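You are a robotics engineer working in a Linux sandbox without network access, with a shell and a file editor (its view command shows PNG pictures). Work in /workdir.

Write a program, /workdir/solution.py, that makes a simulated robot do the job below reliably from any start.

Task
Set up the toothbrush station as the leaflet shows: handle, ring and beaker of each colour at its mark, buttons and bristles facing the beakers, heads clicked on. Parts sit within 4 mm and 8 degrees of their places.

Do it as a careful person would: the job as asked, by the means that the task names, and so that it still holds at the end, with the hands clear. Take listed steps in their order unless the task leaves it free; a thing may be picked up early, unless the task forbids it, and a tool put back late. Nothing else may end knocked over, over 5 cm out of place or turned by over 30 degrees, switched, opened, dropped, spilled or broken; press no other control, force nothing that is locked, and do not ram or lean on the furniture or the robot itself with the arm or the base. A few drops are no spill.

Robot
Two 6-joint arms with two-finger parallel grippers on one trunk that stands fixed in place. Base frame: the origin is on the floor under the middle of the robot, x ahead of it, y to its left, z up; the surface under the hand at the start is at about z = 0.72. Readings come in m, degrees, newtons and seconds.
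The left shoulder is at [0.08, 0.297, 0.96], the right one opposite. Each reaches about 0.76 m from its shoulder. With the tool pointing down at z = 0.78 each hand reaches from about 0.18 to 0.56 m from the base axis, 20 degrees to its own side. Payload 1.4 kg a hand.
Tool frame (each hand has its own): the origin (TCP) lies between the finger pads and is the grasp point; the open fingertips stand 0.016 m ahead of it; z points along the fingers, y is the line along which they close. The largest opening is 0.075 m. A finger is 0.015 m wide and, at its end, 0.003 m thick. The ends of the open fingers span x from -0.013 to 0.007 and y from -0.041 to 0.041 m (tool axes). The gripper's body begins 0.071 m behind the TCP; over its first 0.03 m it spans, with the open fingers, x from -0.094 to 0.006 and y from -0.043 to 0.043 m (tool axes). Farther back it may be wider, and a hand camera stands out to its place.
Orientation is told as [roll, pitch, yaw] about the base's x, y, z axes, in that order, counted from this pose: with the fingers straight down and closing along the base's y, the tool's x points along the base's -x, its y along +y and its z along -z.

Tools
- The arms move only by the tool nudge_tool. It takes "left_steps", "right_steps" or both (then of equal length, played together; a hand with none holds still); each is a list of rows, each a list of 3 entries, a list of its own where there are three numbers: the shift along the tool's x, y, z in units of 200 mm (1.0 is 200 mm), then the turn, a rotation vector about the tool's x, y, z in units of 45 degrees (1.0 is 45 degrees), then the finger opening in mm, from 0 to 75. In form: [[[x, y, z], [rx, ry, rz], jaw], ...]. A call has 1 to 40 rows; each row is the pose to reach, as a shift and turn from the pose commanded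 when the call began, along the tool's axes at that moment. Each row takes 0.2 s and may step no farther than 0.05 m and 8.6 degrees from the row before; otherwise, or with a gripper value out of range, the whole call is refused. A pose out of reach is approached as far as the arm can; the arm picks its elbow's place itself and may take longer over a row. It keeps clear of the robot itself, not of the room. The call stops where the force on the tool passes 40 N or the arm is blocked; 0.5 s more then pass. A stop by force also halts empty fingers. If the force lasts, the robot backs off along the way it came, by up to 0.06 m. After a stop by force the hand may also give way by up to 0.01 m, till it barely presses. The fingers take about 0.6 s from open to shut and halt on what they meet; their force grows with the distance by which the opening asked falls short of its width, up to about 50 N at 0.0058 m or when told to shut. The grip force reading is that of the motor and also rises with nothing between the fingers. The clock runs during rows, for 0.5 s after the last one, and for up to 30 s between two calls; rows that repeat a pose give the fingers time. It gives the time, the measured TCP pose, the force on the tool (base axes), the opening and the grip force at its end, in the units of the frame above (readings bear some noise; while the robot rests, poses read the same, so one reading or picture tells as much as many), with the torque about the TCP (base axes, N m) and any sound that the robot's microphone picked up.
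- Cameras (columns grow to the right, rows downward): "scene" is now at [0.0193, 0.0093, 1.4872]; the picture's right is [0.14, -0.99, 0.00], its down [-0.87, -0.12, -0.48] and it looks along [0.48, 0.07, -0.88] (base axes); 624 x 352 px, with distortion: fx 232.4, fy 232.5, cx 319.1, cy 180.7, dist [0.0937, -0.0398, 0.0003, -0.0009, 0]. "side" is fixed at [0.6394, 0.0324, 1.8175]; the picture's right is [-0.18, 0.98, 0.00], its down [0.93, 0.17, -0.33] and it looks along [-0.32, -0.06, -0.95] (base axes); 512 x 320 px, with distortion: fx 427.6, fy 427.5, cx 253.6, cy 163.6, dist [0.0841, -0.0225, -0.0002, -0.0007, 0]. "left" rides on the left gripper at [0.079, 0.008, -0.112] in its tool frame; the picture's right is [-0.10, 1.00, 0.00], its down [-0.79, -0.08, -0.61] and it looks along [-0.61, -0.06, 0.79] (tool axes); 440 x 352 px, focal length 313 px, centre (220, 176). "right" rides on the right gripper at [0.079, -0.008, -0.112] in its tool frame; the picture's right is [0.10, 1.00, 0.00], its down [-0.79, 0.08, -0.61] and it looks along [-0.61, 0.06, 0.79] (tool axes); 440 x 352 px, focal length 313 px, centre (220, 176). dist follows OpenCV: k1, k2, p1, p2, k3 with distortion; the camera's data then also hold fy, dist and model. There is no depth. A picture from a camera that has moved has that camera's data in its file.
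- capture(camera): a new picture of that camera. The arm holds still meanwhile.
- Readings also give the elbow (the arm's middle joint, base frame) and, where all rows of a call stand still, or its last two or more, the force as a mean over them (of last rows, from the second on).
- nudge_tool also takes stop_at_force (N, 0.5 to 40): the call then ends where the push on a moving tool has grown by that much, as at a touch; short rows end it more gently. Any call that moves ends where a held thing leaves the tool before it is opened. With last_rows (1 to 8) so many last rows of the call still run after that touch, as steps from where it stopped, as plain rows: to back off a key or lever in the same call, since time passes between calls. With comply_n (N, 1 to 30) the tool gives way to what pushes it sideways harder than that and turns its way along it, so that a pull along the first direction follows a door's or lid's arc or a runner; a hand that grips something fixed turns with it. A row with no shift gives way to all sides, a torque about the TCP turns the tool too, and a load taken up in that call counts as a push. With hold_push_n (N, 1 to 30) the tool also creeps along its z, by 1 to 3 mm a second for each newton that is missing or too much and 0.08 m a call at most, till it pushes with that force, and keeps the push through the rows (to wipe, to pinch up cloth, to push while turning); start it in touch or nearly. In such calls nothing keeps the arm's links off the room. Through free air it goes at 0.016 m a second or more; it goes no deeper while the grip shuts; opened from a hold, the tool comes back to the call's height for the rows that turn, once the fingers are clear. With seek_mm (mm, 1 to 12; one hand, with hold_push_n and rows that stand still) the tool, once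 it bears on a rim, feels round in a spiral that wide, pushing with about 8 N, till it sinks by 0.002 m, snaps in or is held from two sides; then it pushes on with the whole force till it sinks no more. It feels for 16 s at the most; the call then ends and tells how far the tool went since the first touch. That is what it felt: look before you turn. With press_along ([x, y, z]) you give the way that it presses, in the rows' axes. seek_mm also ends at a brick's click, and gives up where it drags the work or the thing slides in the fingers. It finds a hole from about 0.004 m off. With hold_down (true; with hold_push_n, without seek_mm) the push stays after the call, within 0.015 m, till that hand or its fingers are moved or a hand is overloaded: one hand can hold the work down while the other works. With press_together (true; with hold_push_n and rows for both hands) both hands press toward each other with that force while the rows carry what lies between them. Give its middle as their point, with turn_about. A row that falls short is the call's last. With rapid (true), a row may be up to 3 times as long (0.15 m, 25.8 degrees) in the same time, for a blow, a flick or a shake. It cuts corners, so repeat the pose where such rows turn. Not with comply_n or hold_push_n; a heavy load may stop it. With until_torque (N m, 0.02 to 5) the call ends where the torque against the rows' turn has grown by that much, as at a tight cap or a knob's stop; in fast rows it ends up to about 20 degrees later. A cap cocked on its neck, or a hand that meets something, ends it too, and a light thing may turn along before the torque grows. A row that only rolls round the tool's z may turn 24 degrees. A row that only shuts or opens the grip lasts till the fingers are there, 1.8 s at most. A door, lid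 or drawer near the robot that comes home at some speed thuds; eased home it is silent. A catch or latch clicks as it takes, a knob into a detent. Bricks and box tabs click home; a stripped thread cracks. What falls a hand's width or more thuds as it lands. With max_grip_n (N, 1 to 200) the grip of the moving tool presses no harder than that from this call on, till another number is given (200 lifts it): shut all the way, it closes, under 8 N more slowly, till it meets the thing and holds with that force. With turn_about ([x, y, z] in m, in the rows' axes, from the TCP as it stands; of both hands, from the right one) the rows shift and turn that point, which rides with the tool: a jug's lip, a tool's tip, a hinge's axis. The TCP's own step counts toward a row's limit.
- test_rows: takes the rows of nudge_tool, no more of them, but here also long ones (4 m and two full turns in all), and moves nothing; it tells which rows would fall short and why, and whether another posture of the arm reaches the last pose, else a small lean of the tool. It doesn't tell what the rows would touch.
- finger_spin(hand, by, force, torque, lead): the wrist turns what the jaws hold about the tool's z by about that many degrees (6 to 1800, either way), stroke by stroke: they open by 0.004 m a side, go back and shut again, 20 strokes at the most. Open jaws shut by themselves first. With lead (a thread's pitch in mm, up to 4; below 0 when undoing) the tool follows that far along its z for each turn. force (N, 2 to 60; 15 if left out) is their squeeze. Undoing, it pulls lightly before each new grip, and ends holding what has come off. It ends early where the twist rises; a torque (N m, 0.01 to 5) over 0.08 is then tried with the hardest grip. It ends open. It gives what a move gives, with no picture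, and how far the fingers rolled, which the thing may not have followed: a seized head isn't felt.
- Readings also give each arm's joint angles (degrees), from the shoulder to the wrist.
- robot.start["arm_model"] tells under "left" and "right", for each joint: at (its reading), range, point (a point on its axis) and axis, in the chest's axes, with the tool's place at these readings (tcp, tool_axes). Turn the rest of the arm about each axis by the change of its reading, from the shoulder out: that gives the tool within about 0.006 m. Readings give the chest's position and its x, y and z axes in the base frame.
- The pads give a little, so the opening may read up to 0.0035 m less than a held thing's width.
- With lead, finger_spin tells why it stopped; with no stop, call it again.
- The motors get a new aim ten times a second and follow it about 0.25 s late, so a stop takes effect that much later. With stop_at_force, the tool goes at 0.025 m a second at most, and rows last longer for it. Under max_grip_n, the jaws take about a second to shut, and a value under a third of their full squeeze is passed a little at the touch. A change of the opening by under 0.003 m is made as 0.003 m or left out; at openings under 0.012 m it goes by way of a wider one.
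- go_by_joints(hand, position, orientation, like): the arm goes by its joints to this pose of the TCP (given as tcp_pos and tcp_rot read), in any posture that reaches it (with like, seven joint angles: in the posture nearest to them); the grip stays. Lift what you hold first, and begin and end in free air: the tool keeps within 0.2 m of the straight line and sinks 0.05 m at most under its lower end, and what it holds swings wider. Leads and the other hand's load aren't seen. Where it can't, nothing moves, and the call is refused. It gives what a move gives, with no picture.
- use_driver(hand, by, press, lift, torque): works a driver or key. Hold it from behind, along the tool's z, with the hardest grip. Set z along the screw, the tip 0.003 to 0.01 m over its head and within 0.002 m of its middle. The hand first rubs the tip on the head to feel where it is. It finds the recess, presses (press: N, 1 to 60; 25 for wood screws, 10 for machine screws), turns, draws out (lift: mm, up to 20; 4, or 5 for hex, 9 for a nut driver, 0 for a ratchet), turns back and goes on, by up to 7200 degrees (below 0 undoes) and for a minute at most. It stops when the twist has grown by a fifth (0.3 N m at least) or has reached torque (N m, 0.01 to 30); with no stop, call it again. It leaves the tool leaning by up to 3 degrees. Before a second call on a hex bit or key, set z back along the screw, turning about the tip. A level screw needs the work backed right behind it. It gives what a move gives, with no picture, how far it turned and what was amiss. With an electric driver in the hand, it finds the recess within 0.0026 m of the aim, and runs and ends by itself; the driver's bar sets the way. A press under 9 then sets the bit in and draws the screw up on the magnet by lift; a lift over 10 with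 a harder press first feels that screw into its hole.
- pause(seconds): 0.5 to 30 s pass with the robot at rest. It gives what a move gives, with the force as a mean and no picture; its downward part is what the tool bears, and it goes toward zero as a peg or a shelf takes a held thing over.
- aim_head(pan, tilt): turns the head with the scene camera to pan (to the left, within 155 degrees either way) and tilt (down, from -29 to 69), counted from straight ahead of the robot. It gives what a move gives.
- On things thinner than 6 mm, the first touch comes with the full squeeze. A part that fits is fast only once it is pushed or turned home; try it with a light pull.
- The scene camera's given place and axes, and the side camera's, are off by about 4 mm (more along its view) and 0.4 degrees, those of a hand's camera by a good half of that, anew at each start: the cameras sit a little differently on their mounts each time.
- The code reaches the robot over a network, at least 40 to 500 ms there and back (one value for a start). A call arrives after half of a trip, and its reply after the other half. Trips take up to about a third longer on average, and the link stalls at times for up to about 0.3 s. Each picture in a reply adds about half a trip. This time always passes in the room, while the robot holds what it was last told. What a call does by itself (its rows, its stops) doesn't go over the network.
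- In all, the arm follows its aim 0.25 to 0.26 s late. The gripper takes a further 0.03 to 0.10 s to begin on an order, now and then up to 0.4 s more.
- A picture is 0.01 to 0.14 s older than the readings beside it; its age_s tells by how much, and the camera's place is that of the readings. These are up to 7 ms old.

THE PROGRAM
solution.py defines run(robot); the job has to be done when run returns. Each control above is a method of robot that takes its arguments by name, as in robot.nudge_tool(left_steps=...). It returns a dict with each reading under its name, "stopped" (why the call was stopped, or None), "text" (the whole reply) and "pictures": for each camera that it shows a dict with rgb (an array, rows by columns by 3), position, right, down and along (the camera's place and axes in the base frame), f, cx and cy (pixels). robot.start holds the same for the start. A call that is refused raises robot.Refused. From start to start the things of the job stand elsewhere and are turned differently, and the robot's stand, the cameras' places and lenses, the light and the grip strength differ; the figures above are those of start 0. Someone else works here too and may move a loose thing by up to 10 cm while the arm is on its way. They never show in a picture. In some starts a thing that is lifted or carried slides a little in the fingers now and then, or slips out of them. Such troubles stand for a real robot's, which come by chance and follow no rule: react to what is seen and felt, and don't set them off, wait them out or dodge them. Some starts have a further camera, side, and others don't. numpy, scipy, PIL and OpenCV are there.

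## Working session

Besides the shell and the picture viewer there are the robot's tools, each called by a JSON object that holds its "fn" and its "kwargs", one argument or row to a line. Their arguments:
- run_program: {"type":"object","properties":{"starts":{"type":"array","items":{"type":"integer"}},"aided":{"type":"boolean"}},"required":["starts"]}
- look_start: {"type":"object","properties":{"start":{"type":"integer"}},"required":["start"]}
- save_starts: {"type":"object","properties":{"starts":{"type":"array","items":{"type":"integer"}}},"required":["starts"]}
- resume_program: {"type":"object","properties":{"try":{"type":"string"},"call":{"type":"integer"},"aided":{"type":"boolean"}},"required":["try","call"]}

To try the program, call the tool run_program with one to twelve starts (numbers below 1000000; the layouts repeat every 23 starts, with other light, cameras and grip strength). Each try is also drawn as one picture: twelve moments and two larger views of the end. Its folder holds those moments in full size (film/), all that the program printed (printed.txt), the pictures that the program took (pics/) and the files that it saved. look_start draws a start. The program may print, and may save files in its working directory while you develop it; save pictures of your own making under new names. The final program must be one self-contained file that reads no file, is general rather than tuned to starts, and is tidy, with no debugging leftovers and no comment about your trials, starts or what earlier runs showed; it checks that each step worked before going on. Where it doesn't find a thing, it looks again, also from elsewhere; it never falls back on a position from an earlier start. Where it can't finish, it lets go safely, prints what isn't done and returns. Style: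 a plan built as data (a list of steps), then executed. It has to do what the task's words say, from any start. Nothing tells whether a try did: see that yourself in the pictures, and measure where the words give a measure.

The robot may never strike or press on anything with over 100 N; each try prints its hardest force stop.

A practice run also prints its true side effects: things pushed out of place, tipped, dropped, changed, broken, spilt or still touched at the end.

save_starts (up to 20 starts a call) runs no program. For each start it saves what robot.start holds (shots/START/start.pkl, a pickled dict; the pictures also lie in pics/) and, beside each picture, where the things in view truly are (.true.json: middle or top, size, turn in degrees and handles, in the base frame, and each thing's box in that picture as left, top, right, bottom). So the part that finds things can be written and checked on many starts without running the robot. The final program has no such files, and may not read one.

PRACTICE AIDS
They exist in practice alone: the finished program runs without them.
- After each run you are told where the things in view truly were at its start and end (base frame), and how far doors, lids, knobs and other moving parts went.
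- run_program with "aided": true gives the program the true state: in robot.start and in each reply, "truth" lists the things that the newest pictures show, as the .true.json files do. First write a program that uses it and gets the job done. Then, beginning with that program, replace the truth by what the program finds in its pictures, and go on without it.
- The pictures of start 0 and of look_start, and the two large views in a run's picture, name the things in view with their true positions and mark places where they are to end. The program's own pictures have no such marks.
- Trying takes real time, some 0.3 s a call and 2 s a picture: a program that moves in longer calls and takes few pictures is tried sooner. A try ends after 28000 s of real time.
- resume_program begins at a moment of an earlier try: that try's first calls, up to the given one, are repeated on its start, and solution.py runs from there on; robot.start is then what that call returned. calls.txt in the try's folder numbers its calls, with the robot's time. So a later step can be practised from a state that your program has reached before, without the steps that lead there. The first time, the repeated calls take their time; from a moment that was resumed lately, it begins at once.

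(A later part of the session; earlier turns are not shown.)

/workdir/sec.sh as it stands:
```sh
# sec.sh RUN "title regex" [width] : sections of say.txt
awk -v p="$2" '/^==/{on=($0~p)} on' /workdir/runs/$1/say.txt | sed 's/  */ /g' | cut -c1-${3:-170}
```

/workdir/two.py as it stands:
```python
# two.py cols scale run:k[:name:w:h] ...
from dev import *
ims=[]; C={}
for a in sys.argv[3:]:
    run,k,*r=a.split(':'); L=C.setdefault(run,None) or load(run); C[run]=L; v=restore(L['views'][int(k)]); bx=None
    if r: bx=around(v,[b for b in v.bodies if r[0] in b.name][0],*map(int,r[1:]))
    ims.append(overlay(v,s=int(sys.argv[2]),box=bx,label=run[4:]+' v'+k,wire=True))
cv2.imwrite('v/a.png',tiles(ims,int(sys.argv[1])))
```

```bash
cd /workdir; sh sec.sh 044_start477 "mint disp|orange disp" 210 | head -80; sh sec.sh 044_start463 "mint disp" 210 | head -40
```

```text
== set in the mint dispenser 0 1117s
 vantage [-8 340 55 0] [0 340 45 0] [16 340 55 0]
 #495 v141 R: right tray n147 0.95 x7 d2.8
 grasp 97 68 93.18979384756923 0.0
 #497 v142 R: mint dispenser MISS n135 0.30 x17/n135 0.65 x6 d6.4
! set in the mint dispenser the mint dispenser is no longer where it was #497
== set in the mint dispenser 1 1136s
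 vantage [8 340 45 0] [-16 340 45 0] [-32 380 45 0]
 #499 v143 R: 
 found mint dispenser [ 633.6 -434.5 724. ] -90 err [ 5.6 5.5 -1. ]
 vantage [8 340 55 0] [-24 340 55 18] [0 380 45 18]
 #501 v144 R: right tray n175 0.95 x4 d1.9
 grasp 97 68 110.09087532374319 -20.0
 #503 v145 R: mint dispenser MISS n140 0.32 x8/n141 0.30 x4 d5.8
! set in the mint dispenser the mint dispenser is no longer where it was #503
== set in the mint dispenser 2 1145s
 vantage [-8 340 45 18] [-24 380 45 18] [8 340 45 0]
 #505 v146 R: 
 found mint dispenser [ 635.1 -436.9 722.9] -78 err [ 7.1 3.1 -2.1]
 vantage [0 380 55 0] [-16 340 55 0] [-8 340 45 18]
 #507 v147 R: right tray n161 0.93 x2 d1.3
 grasp 97 68 97.79160522686261 -10.0
 #509 v148 R: mint dispenser n139 0.97 x16 d8.4
 #512 v149 R: mint dispenser n169 0.65 x15/n173 0.68 x1 d4.9
 miss [0.5 0.8 0.5] width 21.1 21.7
 lifted lag 8.5
 #516 v150 R: mint dispenser n127 0.92 x8 d4.1
 vantage [-64 400 28 0] [-64 310 12 0] [-56 350 28 18]
 #518 v151 L: base n359 0.82 x1 d1.4; blue handle n58 0.98 x1 d0.3; pink handle n46 1.00 x1 d0.3; green handle n34 0.88 x0 d0.2; yellow handle n21 0.76 x0 d0.1; mint dispenser MISS n12 0.50 x1/n13 0.68 x1/n13 0
 #521 v152 R: blue handle n82 0.96 x2 d1.2; pink handle n63 0.95 x1 d0.3; green handle n23 0.99 x1 d0.4; mint dispenser n123 0.95 x2 d1.4
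 #522 v153 L: base n336 0.80 x1 d0.3; blue handle n57 1.00 x1 d0.2; pink handle n46 0.96 x0 d0.2; mint dispenser n70 0.81 x2 d1.1
 vantage [-120 310 36 18] [-120 250 12 18] [-64 310 12 0]
 #524 v154 L: base n327 0.67 x1/n328 0.68 x1 d1.1; blue handle n52 0.98 x1 d0.2; pink handle n52 0.96 x1 d0.1; green handle n46 0.93 x0 d0.3; yellow handle n26 0.96 x0 d0.2; mint dispenser n34 0.76 x2/n31 0.97 
 #526 v155 R: blue handle n95 0.86 x1 d0.4; pink handle n67 0.94 x1 d0.2; green handle n24 0.96 x0 d0.2; mint dispenser n120 0.93 x1 d0.4
 #527 v156 L: base n323 0.67 x0/n324 0.67 x0 d0.4; blue handle n51 0.96 x0 d0.1; pink handle n52 0.98 x0 d0.1; green handle n46 0.96 x0 d0.2; yellow handle n26 0.96 x0 d0.2; mint dispenser n34 0.76 x1/n34 1.00 
 #530 v157 R: blue handle n147 0.64 x0/n143 0.78 x17 d1.5; pink handle n138 0.98 x1 d0.2; mint dispenser n120 0.98 x2 d0.4
 #532 v158 L: base n304 0.64 x0/n305 0.65 x0 d0.4; blue handle n51 0.98 x0 d0.1; pink handle n27 0.96 x0 d0.1; green handle n46 0.93 x0 d0.2; yellow handle n26 0.96 x0 d0.1; mint dispenser n57 0.68 x0/n51 0.88 
 above [ 0.5 2.1 28.4] rot [ 4.8 0.3 -7.8]
 peck [0. 0.] -> [ 1.2 -4.9 13.9] [ 0.7 -0.5 0.1]
 push 2 [1.3 0.1 0. ] [ 0.2 -0.4 -7.7] [-0.8 -1.3 2.1]
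 #540 v159 L: base n292 0.64 x0/n291 0.63 x0 d0.3; blue handle n52 0.98 x0 d0.2; pink handle n32 0.97 x0 d0.2; green handle n46 0.93 x0 d0.1; yellow handle n26 0.96 x0 d0.1; mint dispenser n44 0.84 x3 d1.6
 left [0.6 0. 0.9] rot [-0.6 -0.3 -7.9]
== set in the orange dispenser 0 1233s
 vantage [-8 340 55 0] [0 340 45 0] [-16 340 45 0]
 #542 v160 R: right tray n156 0.94 x3 d1.9
 grasp 97 68 430.13134968744896 -340.0
 #544 v161 R: orange dispenser n132 0.78 x7 d3.6
 #547 v162 R: orange dispenser n143 0.94 x6 d2.1
 miss [ 0.9 -1.1 0.7] width 23.3 21.7
 #552 STOPPED stopped in row 7 (right hand): the held thing left the tool; the commanded pose is now the measured one
! set in the orange dispenser the orange dispenser slipped out of the fingers #552
== set in the orange dispenser 1 1264s
 vantage [8 340 45 0] [24 380 45 18] [-16 340 45 0]
 #555 v163 R: 
 found orange dispenser [ 631.9 -286.2 722.6] -97 err [ 4.9 4.8 -2.4]
 vantage [8 340 55 0] [-24 340 55 18] [0 380 45 18]
 #557 v164 R: right tray n184 0.95 x1 d1.1
 grasp 97 68 437.1675905318201 10.0
 #559 v165 R: orange dispenser n136 0.96 x6 d4.0
 #562 v166 R: orange dispenser n165 0.63 x9/n167 0.65 x5 d2.2
 miss [ 1.1 -0.2 -0.1] width 22.4 21.7
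 lifted lag 7.9
 #566 v167 R: orange dispenser n158 0.95 x3 d2.7
 vantage [-56 400 28 0] [-64 400 36 0] [-64 350 12 -18]
 #568 v168 L: base n401 0.98 x1 d0.7; blue handle n89 0.90 x1 d0.5; pink handle n68 0.96 x0 d0.1; green handle n57 0.95 x0 d0.1; yellow handle n49 0.92 x0 d0.2; orange dispenser n25 0.64 x1/n26 0.69 x0/n26 0.69
 #571 v169 R: pink handle n84 0.81 x3 d1.7; green handle n86 0.93 x0 d0.5; yellow handle n75 0.61 x0/n72 0.93 x4 d0.7; orange dispenser n166 0.94 x1 d0.4
 #572 v170 L: base n388 0.98 x0 d0.2; blue handle n87 0.97 x1 d0.4; pink handle n68 0.91 x0 d0.1; green handle n57 0.95 x0 d0.1; yellow handle n51 0.86 x3 d0.5; orange dispenser n72 0.53 x10/n72 0.85 x1 d5.3
 vantage [-120 280 12 18] [-64 350 12 -18] [-64 400 36 0]
 #574 v171 L: base MISS n310 0.55 x8/n308 0.55 x5 d2.8; pink handle n67 0.70 x5 d1.8; green handle n45 1.00 x0 d0.3; yellow handle n66 0.97 x4 d0.1; orange dispenser n50 0.92 x4 d1.6
 #576 v172 R: pink handle n70 0.81 x0 d0.3; green handle n90 0.96 x2 d0.3; yellow handle n77 0.90 x1 d0.4; orange dispenser n143 0.80 x0 d0.3
 #577 v173 L: base MISS n287 0.56 x5/n294 0.57 x4 d1.6; pink handle n70 0.63 x0/n65 0.66 x0 d0.5; green handle n47 1.00 x0 d0.1; yellow handle n65 0.97 x0 d0.1; orange dispenser n43 0.96 x1 d0.2
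 #580 v174 R: pink handle n24 0.92 x0 d0.6; green handle n148 0.61 x2/n145 0.71 x8 d1.0; yellow handle n136 0.71 x2 d0.8; orange dispenser n140 0.81 x0 d0.2
 #582 v175 L: base MISS n269 0.53 x5/n275 0.55 x3 d1.4; pink handle n67 0.75 x0 d0.1; green handle n47 0.96 x0 d0.2; yellow handle n32 0.97 x0 d0.1; orange dispenser n69 0.67 x8/n72 0.69 x1/n72 0.69 x1/n72 0.68
 above [-0.9 1.7 27.1] rot [ 4.8 -0.5 11.5]
 peck [0. 0.] -> [ 2. -5.9 15. ] [ 0.3 0.5 -0.8]
 push 2 [0.2 1. 1.2] [ 0.3 -0.1 11.3] [ 0.2 -0.4 2.1]
 #592 v176 L: base MISS n256 0.51 x3/n266 0.53 x2 d1.2; pink handle n66 0.73 x0 d0.1; green handle n47 0.96 x1 d0.3; yellow handle n34 0.94 x0 d0.1; orange dispenser n58 0.83 x2 d1.8
 left [0.4 0.7 0.6] rot [ 0.7 0.7 11.3]
== set in the mint dispenser 0 1120s
 vantage [8 340 55 0] [0 340 45 0] [-16 340 55 0]
 #476 v147 R: base n174 0.68 x1/n173 0.68 x1 d1.3; right tray n173 0.99 x4 d1.2
 grasp 97 68 108.04350505125456 340.0
 #478 v148 R: mint dispenser MISS n130 0.40 x5/n117 0.36 x0 d2.4
! set in the mint dispenser the mint dispenser is no longer where it was #478
== set in the mint dispenser 1 1134s
 vantage [8 340 45 0] [-8 340 55 0] [-16 340 45 0]
 #481 v149 R: 
 found mint dispenser [ 626.8 -339.8 723.4] -93 err [ 7.8 1.2 -1.6]
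 vantage [8 340 55 0] [0 380 45 18] [24 380 45 18]
 #483 v150 R: base n165 0.62 x2/n164 0.64 x1 d1.6; right tray n170 0.98 x1 d0.6
 grasp 97 68 102.87212879578797 -10.0
 #485 v151 R: mint dispenser MISS n132 0.34 x3/n127 0.57 x1 d3.3
! set in the mint dispenser the mint dispenser is no longer where it was #485
== set in the mint dispenser 2 1153s
 vantage [-8 340 45 18] [8 340 45 0] [-24 380 45 18]
 #487 v152 R: 
 found mint dispenser [ 627. -341.1 723.5] -100 err [ 8. -0.1 -1.5]
 vantage [0 380 55 0] [8 340 45 0] [-16 340 55 0]
 #489 v153 R: base n202 0.70 x1 d1.3; right tray n142 1.00 x0 d0.4
 grasp 97 68 139.82757377296244 310.0
 #491 v154 R: mint dispenser n132 0.89 x4 d3.7
 #494 v155 R: mint dispenser MISS n141 0.57 x2/n144 0.57 x0 d0.9
 miss [0.5 0. 0.3] width 22.5 21.7
 lifted lag 8.0
 #497 v156 R: mint dispenser n133 0.73 x2/n133 0.72 x1/n132 0.73 x11/n118 0.40 x7/n62 0.43 x1/n32 0.34 x0/n131 0.73 x8 d13.0
 vantage [-64 400 28 0] [-64 310 12 0] [-56 350 20 0]
 #499 v157 L: base n347 0.80 x2 d1.9; blue handle n56 1.00 x0 d0.1; pink handle n46 1.00 x0 d0.3; green handle n43 0.91 x1 d0.3; yellow handle n23 0.87 x0 d0.1
 #502 v158 R: blue handle n84 0.98 x1 d0.5; pink handle n60 1.00 x1 d0.3; green handle n21 1.00 x0 d0.2; mint dispenser n131 0.95 x2 d1.9
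 #503 v159 L: base n325 0.78 x0 d0.1; blue handle n56 1.00 x0 d0.1; pink handle n46 1.00 x0 d0.2; green handle n20 1.00 x0 d0.1; mint dispenser n73 0.84 x1 d0.9
 vantage [-64 310 12 0] [-48 350 12 -18] [-56 350 20 0]
 #505 v160 L: base n363 0.70 x5 d2.3; blue handle n77 1.00 x0 d0.2; pink handle n60 0.87 x0 d0.3; green handle n28 0.93 x0 d0.2; mint dispenser n106 0.83 x1 d0.4
 #507 v161 R: blue handle n94 0.89 x0 d0.1; pink handle n63 0.95 x0 d0.1; green handle n24 1.00 x0 d0.1; mint dispenser n130 0.94 x1 d0.4
 #508 v162 L: base n360 0.70 x0 d0.2; blue handle n76 1.00 x0 d0.2; pink handle n60 0.88 x0 d0.2; green handle n27 0.93 x0 d0.1; mint dispenser n106 0.80 x1 d0.3
 #511 v163 R: blue handle n141 0.82 x20/n143 0.85 x14 d1.7; pink handle n133 0.95 x3 d1.2; green handle n18 1.00 x0 d0.1; mint dispenser n127 0.96 x1 d0.3
 #513 v164 L: base n357 0.71 x0 d0.2; blue handle MISS n78 0.10 x5/n80 0.07 x2 d0.4; pink handle n32 0.91 x0 d0.2; green handle n51 0.98 x0 d0.1; yellow handle n23 0.96 x0 d0.0; mint dispenser n83 0.65 x1/n82 0
 above [-0.6 3. 28.9] rot [ 4.9 2.4 -52. ]
 peck [0. 0.] -> [ 1.2 -7.3 11. ] [-1.2 -1.4 -0.2]
 push 2 [ 0.6 0.2 -0.1] [ 0.4 -0.1 -52.4] [0.8 1.4 1.8]
```

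```bash
cd /workdir; cat src/e_arm.py
```

```text
# ---------------------------------------------------------------------------- arms

OPEN = 75.
JOINT_FRICTION = np.array([.2, .3, -.28, .18, .24, .22]) * DEG
JOINT_STIFFNESS = np.array([80e3, 80e3, 80e3, 10e3, 10e3, 10e3])
DITHER = (2.5, -2.2, 1.9, -1.6, 1.3, -1., .7, -.4, 0., 0.)
LINK_RADIUS, HAND_GAP = 42., 58.
CLUTTER_TOP = TABLE + 25
CAMERA_DIP = 52.4


class Trouble(Exception):
    """Something did not go as planned."""


class Stuck(Trouble):
    """A part does not come free with a fair pull."""


def line(start, end, pace):
    """Poses after start up to end, pace mm apart at the most."""
    way = between(start, end)
    count = int(max(np.linalg.norm(way[3:]) / pace, np.linalg.norm(way[:3]) / (pace * .2 * DEG))) + 1
    return list(start @ motion(np.outer(np.arange(1, count + 1) / count, way)))


def sight_line(bearing, elevation):
    """The way that a camera looks, from its bearing and its elevation over what it looks at."""
    return (turn(bearing) @ turn(elevation, (0, 1, 0)))[..., :3, 0]


def link_points(side, tool):
    """Points along the upper arm, the forearm and the wrist."""
    joints = solve_arm(side, tool)[1]
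    shares = np.linspace(0, 1, 7)[:, None]
    return np.concatenate([joints[..., k:k + 1, :] * (1 - shares) + joints[..., k + 1:k + 2, :] * shares
                           for k in (1, 2, 3)], -2)


class Arm:
    """One arm with its gripper and camera. Poses given to it are true poses in the room."""

    def __init__(self, cell, name):
        self.cell, self.name, self.side = cell, name, 1 if name == 'left' else -1
        self.mount, start = camera_mount(self.side), cell.robot.start
        self.bias = np.zeros(3)
        self.command = self.reading_in(start)
        self.tool = Tool(cell.belief, self.side, self.command)
        self.camera = Body(cell.belief, self.tool, self.mount, sigmas(.25, .25, 1.4, 3.))
        self.fingers = [Fixture(cell.belief, self.tool, np.eye(4), finger_shape(side), 'finger')
                        for side in (1, -1)]
        self.palm = Fixture(cell.belief, self.tool, np.eye(4), palm_shape(self.side), 'palm')
        self.white, self.balanced = WHITE, False
        self.rest = hand_pose((330, 400 * self.side, 1030), 10 * self.side, 25)
        self.jaw, self.held, self.grasp = OPEN, None, None
        self.take(start)

    @property
    def pose(self):
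        return self.tool.pose

    @property
    def other(self):
        return self.cell.arms[self.cell.arms[0] is self]

    @property
    def lag(self):
        """How far the hand trails its command."""
        return np.linalg.norm(between(self.tool.reading, self.command)[3:])

    def reading_in(self, reply):
        axes = Rotation.from_euler('xyz', reply[f'{self.name}_tcp_rot'], degrees=True).as_matrix()
        return frame(np.array(reply[f'{self.name}_tcp_pos']) * 1000 + self.bias, axes) @ FINGERS_DOWN

    def take(self, reply):
        self.tool.read(self.reading_in(reply))
        self.width = reply[f'{self.name}_width'] * 1000
        self.force = np.array(reply[f'{self.name}_contact_force'])
        for finger, side in zip(self.fingers, (1, -1)):
            finger.local = shift(0, side * self.width / 2)

    def capture(self):
        picture = self.cell.robot.capture(camera=self.name)['pictures'][self.name]
        reading = picture_pose(picture) @ inverse(self.mount)
        self.bias += .3 * np.clip(reading[:3, 3] - self.tool.reading[:3, 3], -1, 1)
        self.tool.read(reading)
        return View(picture, self.camera, self.white, self.cell.bodies())

    # -- moving

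    def follow(self, commands, jaw=None, **options):
        """Runs through commanded poses, one row each; gives the reply of the last call."""
        self.jaw = self.jaw if jaw is None else float(np.clip(jaw, 0, OPEN))
        for first in range(0, len(commands), 40):
            ways = [between(self.command, pose) for pose in commands[first:first + 40]]
            rows = [[(way[3:] / 200).tolist(), (way[:3] / DEG / 45).tolist(), self.jaw] for way in ways]
            reply = self.cell.call('nudge_tool', **{f'{self.name}_steps': rows}, **options)
            self.command = commands[first + len(rows) - 1]
            if reply['stopped'] or 'out of reach' in reply['text'] and self.lag > 4:
                self.command = self.tool.reading
                break
        if self.held and self.width < self.grasp.width - 6:
            part, self.held = self.held, None
            part.attach(None)
            part.known = False
            raise Trouble(f'the {part.name} slipped out of the fingers')
        return reply

    def command_for(self, pose):
        return self.tool.reading_for(pose)

    def move(self, *poses, pace=10., jaw=None, **options):
        """Goes along straight lines through the poses, coming to rest at each."""
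        commands = [self.command]
        for pose in poses:
            legs = line(commands[-1], self.command_for(pose), pace)
            ease = line(([commands[-1]] + legs)[-2], legs[-1], pace / 2.5)
            commands += legs[:-1] + ease + [legs[-1]]
        return self.follow(commands[1:], jaw, **options)

    def bent(self, command, angles):
        """The command with the joints turned on by these angles."""
        _, points, axes = solve_arm(self.side, command)
        for joint in (frame(points, rotation(axes * angles[:, None])) @ frame(-points))[::-1]:
            command = joint @ command
        return command

    def pressing(self, pose, force, point, torque=(0, 0, 0)):
        """The command for pressing with a force at a point of the tool: the soft joints give."""
        command = self.command_for(pose)
        _, points, axes = solve_arm(self.side, command)
        torques = dot(np.cross(carry(command, np.array([point], float)) - points, force) + torque, axes)
        return self.bent(command, torques / JOINT_STIFFNESS)

    def pull(self):
        """The force with which the hand pulls, from how far its joints have given."""
        _, points, axes = solve_arm(self.side, self.tool.reading)
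        given = np.c_[axes, np.cross(points - self.tool.reading[:3, 3], axes)]
        way = np.kron(np.eye(2), self.tool.reading[:3, :3]) @ between(self.tool.reading, self.command)
        return np.linalg.solve(given.T @ (given / JOINT_STIFFNESS[:, None]), way)[3:]

    def dither(self, commands, fade=DITHER[-5:]):
        """Runs through commands with a shake that keeps the joints free, and fades at the end."""
        sizes = [1.2 * (-1) ** k for k in range(len(commands))] + list(fade)
        shaken = [self.bent(command, size * JOINT_FRICTION)
                  for command, size in zip(commands + commands[-1:] * len(fade), sizes)]
        if 'the other arm' in self.follow(shaken)['text']:
            self.other.park()
            self.follow(line(self.command, shaken[0], 5) + shaken)

    def creep(self, *stops, pace=1.5):
        """Goes slowly through commanded poses."""
        stops = (self.command, *stops)
        self.dither([pose for start, end in zip(stops, stops[1:]) for pose in line(start, end, pace)])

    def settle(self, pose):
        """Comes to rest at a nearby pose in free air; later rows make up for what it misses by."""
        self.dither(line(self.command, self.command_for(pose), 8), DITHER)
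        trailing = between(self.command, self.tool.reading)
        self.command = self.command @ motion(trailing * np.clip(self.lag / 2, .5, .9))

    def reach(self, goal, within):
        """Settles at the pose that the function goal gives, again if it is missed by more than within."""
        for _ in range(3):
            self.settle(goal())
            if self.off(goal()) < within:
                break

    def off(self, pose):
        """How far the hand is from a pose."""
        return np.linalg.norm(between(self.pose, pose)[3:])

    def set_jaw(self, jaw, **options):
        self.follow([self.command], jaw, **options)

    # -- keeping clear

    @contextlib.contextmanager
    def imagined(self, pose):
        """Lets the other arm plan as if this hand were at pose."""
        self.tool.pose, before = pose, self.tool.pose
        try:
            yield
        finally:
            self.tool.pose = before

    def outline(self):
        """Points all over the gripper, in the tool's axes."""
        return np.concatenate([carry(body.local, body.shape.cloud[::12]) for body in (self.palm, *self.fingers)])

    def clearance(self, poses, jaw, ignore=(), load=None, floor_height=CLUTTER_TOP):
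        """For each pose, the gap between the hand (with a load: shape, pose in the hand) and the room."""
        shapes = [(self.palm.shape, np.eye(4))] + [(finger.shape, shift(0, side * jaw / 2))
                                                   for finger, side in zip(self.fingers, (1, -1))]
        shapes += [load] if load else []
        cloud = self.cell.cloud((self.palm, *self.fingers, self.held, *ignore))
        links, other_links = link_points(self.side, poses), link_points(-self.side, self.other.pose)
        hand, other_hand = carry(poses, self.outline()), carry(self.other.pose, self.other.outline())
        gaps = np.minimum.reduce([
            cdist(own.reshape(-1, 3), others).reshape(len(poses), -1).min(1) - margin
            for own, others, margin in ((links, other_links, 2 * LINK_RADIUS + 15), (hand, other_hand, HAND_GAP),
                                        (links, other_hand, LINK_RADIUS + 15), (hand, other_links, LINK_RADIUS + 15))])
        gaps = np.minimum(gaps, 60.)
        readings = self.tool.reading_for(poses)
        for shape, local in shapes:
            corners, as_read = (carry(these @ local, shape.corners) for these in (poses, readings))
            floor = CLUTTER_TOP if shape is self.palm.shape else floor_height
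            gaps = np.minimum.reduce([gaps, corners[..., 2].min(1) - floor,
                                      *(3 * solid.distance(np.concatenate([corners, as_read], 1)).min(1)
                                        for solid in self.cell.trunk.shape.solids)])
            for k, back in enumerate(inverse(poses @ local)):
                points = carry(back, cloud)
                points = points[((points > shape.low - gaps[k]) & (points < shape.high + gaps[k])).all(1)]
                gaps[k] = min(gaps[k], *(solid.distance(points).min(initial=np.inf) for solid in shape.solids))
        return gaps

    def slack(self, poses):
        return joint_slack(self.side, self.tool.reading_for(poses))

    def route(self, goal, jaw):
        """The poses to pass on the clearest way to the goal, and by how much it lacks room."""
        start, load = self.pose, (self.held.shape, self.held.local) if self.held else None
        end_gaps = self.clearance(np.array([start, goal]), jaw, load=load)
        inward = unit((2 * SHOULDER * [1, self.side, 0] - goal[:3, 3] - start[:3, 3]) * [1, 1, 0])
        swing, best = heading(goal @ FINGERS_DOWN) - heading(start @ FINGERS_DOWN), (None, np.inf)
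        for dip, height, pull in itertools.product((0, -120), (0, 850, 890, 930, 970, 1010, 1060),
                                                   (0, 60 * inward, (60, 0, 0), (-50, 0, 0))):
            if dip and best[1] <= 15:
                break
            raised = [frame(pull + UP * max(least, height - pose[2, 3])) @ pose
                      for pose, least in ((start, dip), (goal, 0))]
            halfway = frame((raised[0] + raised[1])[:3, 3] / 2, (turn(swing / 2) @ start)[:3, :3])
            stops = [raised[0], halfway, raised[1]] if abs(swing) > 150 else raised
            stops = [pose for pose in stops if not (np.allclose(pose, start) or np.allclose(pose, goal))] + [goal]
            poses = np.array([pose for a, b in zip([start] + stops, stops) for pose in line(a, b, 16)])
            if self.slack(poses)[1:].min(initial=9) < min(0, self.slack(start)):
                continue
            wanted = np.minimum.reduce([
                np.minimum(gap + .2 * np.linalg.norm(poses[:, :3, 3] - end[:3, 3], axis=1) - 3, 25)
                for gap, end in zip(end_gaps, (start, goal))])
            lack = (wanted - self.clearance(poses, jaw, load=load)).max()
            if lack < best[1]:
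                best = stops, lack
            if lack <= 0:
                break
        return best

    def travel(self, goal, jaw=None):
        """Goes to a pose in free air, around everything that is known; close by the robot, slowly."""
        widest = self.width if self.held else max(self.width, self.jaw if jaw is None else jaw)
        for pace in (22 if self.held else 32, 6):
            stops, lack = self.route(goal, widest)
            if lack > 8:
                self.other.park()
                stops, lack = self.route(goal, widest)
            if lack > 15:
                raise Trouble(f'the {self.name} hand has no clear way')
            if 'would meet' not in self.move(*stops, pace=pace, jaw=jaw)['text'] or self.off(goal) < 20:
                break
        if 7 < self.off(goal) < 30:
            self.settle(goal)
        if self.off(goal) > 20:
            self.command = self.tool.reading
            self.other.park()
            raise Trouble(f'the {self.name} hand fell short of its goal')

    def retire(self, goal):
        """Goes to a pose high up by the clearest way that there is."""
        if self.off(goal) > 30:
            self.move(*(self.route(goal, self.width)[0] or [goal]), pace=22 if self.held else 32)

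    def park(self):
        self.retire(frame(self.rest[:3, 3], self.pose[:3, :3]) if self.held else self.rest)

    def hidden(self, pose, points, subjects):
        """The share of the points that things other than the subjects hide, with the hand at pose."""
        eye, own = (pose @ self.mount)[:3, 3], (self.palm, *self.fingers, *subjects)
        room = {body: body.pose for body in (self.cell.trunk, *self.cell.bodies()) if body not in own}
        return np.mean(first_hits(eye, unit(points - eye), room)[2] < np.linalg.norm(points - eye, axis=1))

    def vantages(self, points, distances, elevations, cost, subjects=()):
        """A few different hand poses from which the camera has the points in sight, the cheapest first.

        cost takes the camera's bearings, distances and elevations. The points come to lie off the
        camera's axis, clear of the fingers; the subjects may hide them.
        """
        bearing, distance, elevation, skew = grid(np.arange(-128, 129, 8), distances, elevations,
                                                  (0, -18, 18)).T
        sight = sight_line(bearing, elevation)
        eyes = points.mean(0) - distance[:, None] * sight
        poses = hand_pose((0, 0, 0), bearing, CAMERA_DIP - elevation + 10)
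        poses = poses @ turn(skew, self.mount[:3, 1])
        poses[:, :3, 3] = eyes - poses[:, :3, :3] @ self.mount[:3, 3]
        slack = self.slack(poses)
        apart = cdist(poses[:, :3, 3], carry(self.other.pose, self.other.outline())).min(1)
        costs = cost(bearing, distance, elevation) + ramp(slack, 20, 0) + abs(skew) / 25
        costs += self.cell.whim(len(costs))
        usable = np.nonzero((slack > 5) & (apart > HAND_GAP))[0]
        links, found = link_points(-self.side, self.other.pose), []
        for k in usable[np.argsort(costs[usable])]:
            if any(np.linalg.norm(eyes[k] - eyes[other]) < 60 for other in found):
                continue
            ray = eyes[k] + np.outer(np.linspace(0, distance[k], 12), sight[k])
            if (self.hidden(poses[k], points, subjects) < .3 and cdist(ray, links).min() > LINK_RADIUS
                    and self.clearance(poses[k:k + 1], self.width)[0] > 20):
                found.append(k)
                if len(found) == 3:
                    break
        say('   vantage', *(f'[{bearing[k]:.0f} {distance[k]:.0f} {elevation[k]:.0f} {skew[k]:.0f}]' for k in found))
        return poses[found]

    def visit(self, poses):
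        """Goes, with open fingers, to the first of the poses that it can get to; tells if there was one."""
        for pose in poses:
            with contextlib.suppress(Trouble):
                self.travel(pose, OPEN)
                return True
        return False
```

```bash
cd /workdir; rm -f v/a.png; python3 two.py 3 1 044_start477:142 044_start477:145 044_start477:148 044_start463:148 044_start463:151 044_start463:155; sed -n 1,326p src/d_vision.py | sed -n '95,326p'
```

```text
        return unit(rays) @ self.camera.pose[:3, :3].T

    def within(self, pixels, margin=4):
        return ((pixels > margin) & (pixels < self.size - 1 - margin)).all(-1)

    def cast(self, pixels, body, pose):
        """What each pixel shows, with one body taken to be at the given pose."""
        poses = {**{other: other.pose for other in self.bodies}, body: pose}
        return first_hits(self.camera.pose[:3, 3], self.rays(pixels), poses)

    def contour(self, body, pose, spacing):
        """Points on the pieces' silhouettes, the outward normals there, and their pieces."""
        eye = (inverse(pose) @ self.camera.pose)[:3, 3]
        found = []
        for solid in body.shape.solids:
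            facing = dot(solid.edge_normals, (eye - solid.edges[:, 0])[:, None]) > 0
            edges = solid.edges[facing[:, 0] != facing[:, 1]]
            if solid.colour is None or not len(edges):
                continue
            ends = self.project(pose, edges.reshape(-1, 3)).reshape(-1, 2, 2)
            lengths = np.minimum(np.linalg.norm(ends[:, 1] - ends[:, 0], axis=1), 600) / spacing
            counts = np.diff(np.round(np.r_[0, np.cumsum(lengths)])).astype(int)
            points, owner = spread_along(edges, counts)
            normals = unit(np.cross(edges[:, 1] - edges[:, 0], edges[:, 0] - eye))[owner]
            normals *= np.sign(dot(normals, points - solid.inner))[:, None]
            found.append((points, normals, np.full(len(points), solid)))
        return [np.concatenate(column) for column in zip(*found)]

    def in_shade(self, points, solids):
        """Which points of white pieces lie deep between the own fingers, where they look black."""
        if not self.camera.parent:
            return np.zeros(len(points), bool)
        _, across, along = carry(inverse(self.camera.parent.pose), points).T
        return (abs(across) < 30) & (along < -2) & np.array([solid.colour == 'white' for solid in solids])

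    def outline(self, body, pose, spacing=3.):
        """The part of the contour that should show in this picture."""
        points, normals, solids = self.contour(body, pose, spacing)
        relative = inverse(self.camera.pose) @ pose
        seen, pixels = carry(relative, points), self.project(pose, points)
        outward = unit((normals @ relative[:3, :3].T)[:, :2])
        keep = np.nonzero(self.within(pixels) & (seen[:, 2] > 30) & (points[:, 2] > body.sunk)
                          & ~self.in_shade(carry(pose, points), solids))[0]
        probes = np.r_[pixels[keep] - LOOK_GAP * outward[keep], pixels[keep] + LOOK_GAP * outward[keep]]
        pieces, owners, depth = (np.split(a, 2) for a in self.cast(probes, body, pose))
        distance = np.linalg.norm(seen[keep], axis=1)
        shows = np.zeros(len(keep), bool)
        for k, solid in enumerate(solids[keep]):
            inside, outside, own = pieces[0][k], pieces[1][k], owners[1][k] is body
            if solid.window:
                shows[k] = inside is solid.window and outside is solid.window
            elif inside is solid and owners[0][k] is body:
                merges = outside and (outside.colour in (solid.colour, None) if own else
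                                      outside.colour == solid.colour not in NEUTRAL)
                shows[k] = not merges and (own or depth[1][k] > distance[k] - 6)
        keep = keep[shows]
        return points[keep], normals[keep], solids[keep], pixels[keep], outward[keep]

    def find_edges(self, solids, pixels, outward, reach, dusk=.15):
        """Per outline point: the best colour step, how sure it is, and if the background blends in.

        Pixels darker than dusk may be of any colour.
        """
        steps = np.arange(-reach - 2.5, reach + 2.6, .5)
        line = pixels[:, None] + steps[:, None] * outward[:, None]
        aside = outward[:, None, ::-1] * [1, -1]
        profile = sum(pick_pixels(self.rgb, line + k * aside, cv2.BORDER_REPLICATE)
                      for k in (-1, 0, 1)) / 3
        colours = np.array([solid.colour for solid in solids])
        alike, sheen = np.zeros((2,) + profile.shape[:2])
        for colour in set(colours):
            alike[colours == colour] = likeness(profile[colours == colour], colour, .4)
            sheen[colours == colour] = .5 * likeness(profile[colours == colour], colour, .4, .3)
        gloom = ramp(profile.max(-1) / np.reshape(dusk, (-1, 1)), 1, .55) * (colours != 'hole')[:, None]
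        alike = np.maximum(alike, .7 * gloom)
        inner, outer = profile[:, :-8], profile[:, 8:]
        change = profile[:, 5:-3] - profile[:, 3:-5]
        tinted = ~np.isin(colours, NEUTRAL)[:, None]
        shading = unit(inner) * dot(change, unit(inner))[..., None]
        strength = np.linalg.norm(change - .75 * tinted[..., None] * shading, axis=-1)
        fitting = np.maximum(alike, sheen)[:, :-8] * (1 - np.where(tinted, .9, .6) * alike[:, 8:])
        holes = colours == 'hole'
        fitting[holes] = (alike[:, 8:] * (change.sum(-1) > 0) * (outer.min(-1) > .4))[holes]
        crests = (strength[:, 1:-1] >= strength[:, :-2]) & (strength[:, 1:-1] > strength[:, 2:])
        merit = (fitting * strength / (strength + .03))[:, 1:-1] * crests * (strength[:, 1:-1] > .012)
        places = steps[5:-5]
        rows, best = np.arange(len(pixels)), (merit * np.exp(-(places / reach) ** 2)).argmax(1)
        before, at, after = (strength[rows, best + k] for k in range(3))
        offset = places[best] + .25 * np.clip((before - after) / (before - 2 * at + after - 1e-9), -1, 1)
        sure = ramp(merit[rows, best], .03, .35)
        blends = ((alike.min(1) > .5) & ~tinted[:, 0] & ~holes | (gloom[:, :4].mean(1) > .2)) & (sure < .3)
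        return pixels + offset[:, None] * outward, sure, blends

    def track(self, body, guess, doubt, spacing=3.):
        """Fits the body's outline to the picture, from a small motion guess off its pose.

        Gives the fitted motion, the measurement in information form, the number of outline
        points that should show, the share of them that lie on an edge, and how surprising the motion is.
        """
        home, state = body.pose, np.r_[guess, 0, 0, 0, 0]
        eye = (inverse(home) @ self.camera.pose)[:3, 3]
        size_error = .5 / np.linalg.norm(body.shape.high - body.shape.low)
        prior = np.zeros((10, 10))
        prior[:6, :6] = np.linalg.inv(doubt)
        prior[6:, 6:] = np.diag(np.array([.25, .1, .1, size_error]) ** -2)
        for reach in (5., 3.5, 2.5, 2.):
            points, normals, solids, pixels, outward = self.outline(body, home @ motion(state[:6]), spacing)
            if len(points) < 8:
                return Fit(state[:6], None, None, len(points), 0., 0.)
            shaded = ramp(np.linalg.norm(points - eye, axis=1), 175, 150) * np.isin(
                [solid.colour for solid in solids], NEUTRAL)
            edges, sure, blends = self.find_edges(solids, pixels, outward, reach, .15 + .4 * shaded)
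            for _ in range(3):
                pose = home @ motion(state[:6])
                relative = inverse(self.camera.pose) @ pose
                gain = self.focal / carry(relative, points)[:, 2] / np.linalg.norm(
                    (normals @ relative[:3, :3].T)[:, :2], axis=1)
                slopes = np.c_[gain[:, None] * np.c_[np.cross(points, normals), normals],
                               np.ones(len(points)), outward, gain * dot(points, normals)]
                misses = dot(edges - self.project(pose, points), outward) - slopes[:, 6:] @ state[6:]
                weights = sure / (1 + (misses / (reach / 4)) ** 2) ** 2 / (
                    .6 ** 2 * max(3 / spacing, len(points) / 150))
                information = slopes.T @ (slopes * weights[:, None])
                pull = slopes.T @ (weights * misses) + information @ state
                state = np.linalg.solve(information + prior, pull)
        count = len(points) - .8 * blends.sum()
        share = np.sum((sure > .3) & (abs(misses) < 1)) / count
        folded = information[:6, 6:] @ np.linalg.inv(information[6:, 6:] + prior[6:, 6:])
        return Fit(state[:6], information[:6, :6] - folded @ information[6:, :6],
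                   pull[:6] - folded @ pull[6:], int(count), share, state[:6] @ prior[:6, :6] @ state[:6])

    def evidence(self, colour, body):
        """A map from -1 to 1 for a colour, zero where the own hand or a known look-alike shows."""
        if (colour, body) not in self.maps:
            evidence = np.float32(2 * likeness(self.rgb, colour) - 1) * self.open
            for other in self.bodies:
                for solid in other.shape.solids if other is not body else ():
                    if solid.colour == colour:
                        self.paint(evidence, other.pose, solid, 0)
            self.maps[colour, body] = cv2.GaussianBlur(evidence, (0, 0), .8)
        return self.maps[colour, body]

    def paint(self, image, pose, solid, value):
        if (carry(inverse(self.camera.pose) @ pose, solid.points)[:, 2] > 15).all():
            corners = np.int32(np.clip(self.project(pose, solid.points), -4000, 4000).round())
            cv2.fillConvexPoly(image, cv2.convexHull(corners), value)

    def scores(self, body, pose, candidates, occluded=True):
        """How well the colours just inside and outside the outline agree at poses near pose."""
        bodies, self.bodies = self.bodies, self.bodies if occluded else []
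        points, normals, solids, _, _ = self.outline(body, pose, 2.)
        self.bodies = bodies
        useful = np.nonzero([solid.colour != 'hole' for solid in solids])[0]
        useful = useful[::max(1, len(useful) // 60)]
        total = np.zeros(len(candidates))
        colours = np.array([solid.colour for solid in solids[useful]])
        for colour in set(colours):
            these = useful[colours == colour]
            distance = np.linalg.norm(carry(pose, points[these]) - self.camera.pose[:3, 3], axis=1)
            gap = normals[these] * np.clip(2.2 * distance / self.focal, 1.5, 4)[:, None]
            inside, outside = (pick_pixels(self.evidence(colour, body),
                                           self.project(candidates, points[these] + sign * gap))
                               for sign in (-1, 1))
            total += np.minimum(inside, (inside - outside) / 2).sum(1)
        return total / max(len(useful), 10)

    def search(self, body, doubt, rounds=3):
        """The small motion, drawn from the doubt, at which the body's colours agree best."""
        random = np.random.default_rng(0)
        root, home = np.linalg.cholesky(doubt), body.pose
        draws = random.normal(size=(2500, 6)) * 1.4
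        for size in .35 * .45 ** np.arange(rounds):
            merit = self.scores(body, home, home @ motion(draws @ root.T))
            merit -= .004 * dot(draws, draws)
            best = draws[np.argsort(-merit)[:12]]
            draws = np.r_[best, np.repeat(best, 50, 0) + random.normal(size=(600, 6)) * size]
        return root @ best[0]

    def promise(self, body, poses):
        """A quick test of many poses: the colour shows within the pieces, and not around them."""
        keys = [solid for solid in body.shape.solids if solid.colour not in (*NEUTRAL, None)]
        keys = keys or [solid for solid in body.shape.solids if solid.colour == 'white'][:1]
        keys = [solid for solid in keys if solid.radius > .8 * max(key.radius for key in keys)]
        merit = np.zeros(len(poses))
        for solid in keys:
            radius, _, height = (solid.high - solid.low) / 2
            centres = carry(poses, solid.centre[None])
            away = unit((centres - self.camera.pose[:3, 3]) * [1, 1, 0])
            axes = np.concatenate([np.cross(away, UP), away, UP + 0 * away], 1)
            within, beyond = min(.62 * radius, 6.5), 1.25 * radius + 3
            levels = np.linspace(max(-.6 * height, body.sunk + 3 - solid.centre[2]), .7 * height, 3)
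            probes = (grid((-within, within), (-.55 * within,), levels),
                      grid((-beyond, beyond), (0,), levels),
                      np.array([(0, beyond, height + 2), (0, -beyond, -height - 2)]))
            inside, beside, ends = (
                pick_pixels(self.evidence(solid.colour, body),
                            self.project(np.eye(4), centres + offsets @ axes)) for offsets in probes)
            inside, beside = inside.mean(1), beside.mean(1)
            merit += np.minimum(inside, (inside - beside) / 2) - .4 * np.maximum(ends, 0).sum(1)
        return merit / len(keys)

    def whiten(self, pixels, share):
        """Makes the lightest share of these pixels white; gives the factor, which is 1 if there are few."""
        colours = pick_pixels(self.rgb, pixels[self.within(pixels)])
        if len(colours) < 15:
            return 1.
        white = np.median(colours[colours[:, 2] >= np.quantile(colours[:, 2], 1 - share)], 0)
        self.rgb, self.maps = self.rgb / white, {}
        return white

    def balance(self, base, pose):
        """Makes the bare top of the base white; gives the factor."""
        points = grid(np.linspace(-140, 140, 29), (-57, 4, 10, 56), (PLATE_TOP,))
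        points[points[:, 1] > BLOCK_FRONT, 2] = BLOCK_TOP
        pixels = self.project(pose, points)
        bare = [owner is base and piece.colour == 'white'
                for piece, owner, _ in zip(*self.cast(pixels, base, pose))]
        return self.whiten(pixels[bare], .5)


def peaks(poses, merit, most):
    """The best few poses that lie apart from each other, with their merits."""
    merit, found = merit.copy(), []
    while len(found) < most and merit.max(initial=0) > .12:
        found.append((poses[merit.argmax()], merit.max()))
        merit[np.linalg.norm(poses[:, :3] - found[-1][0][:3], axis=1) @ [40, 40, 40, 1] < 25] = -1
    return found


Fit = collections.namedtuple('Fit', 'small information pull count share surprise')
```

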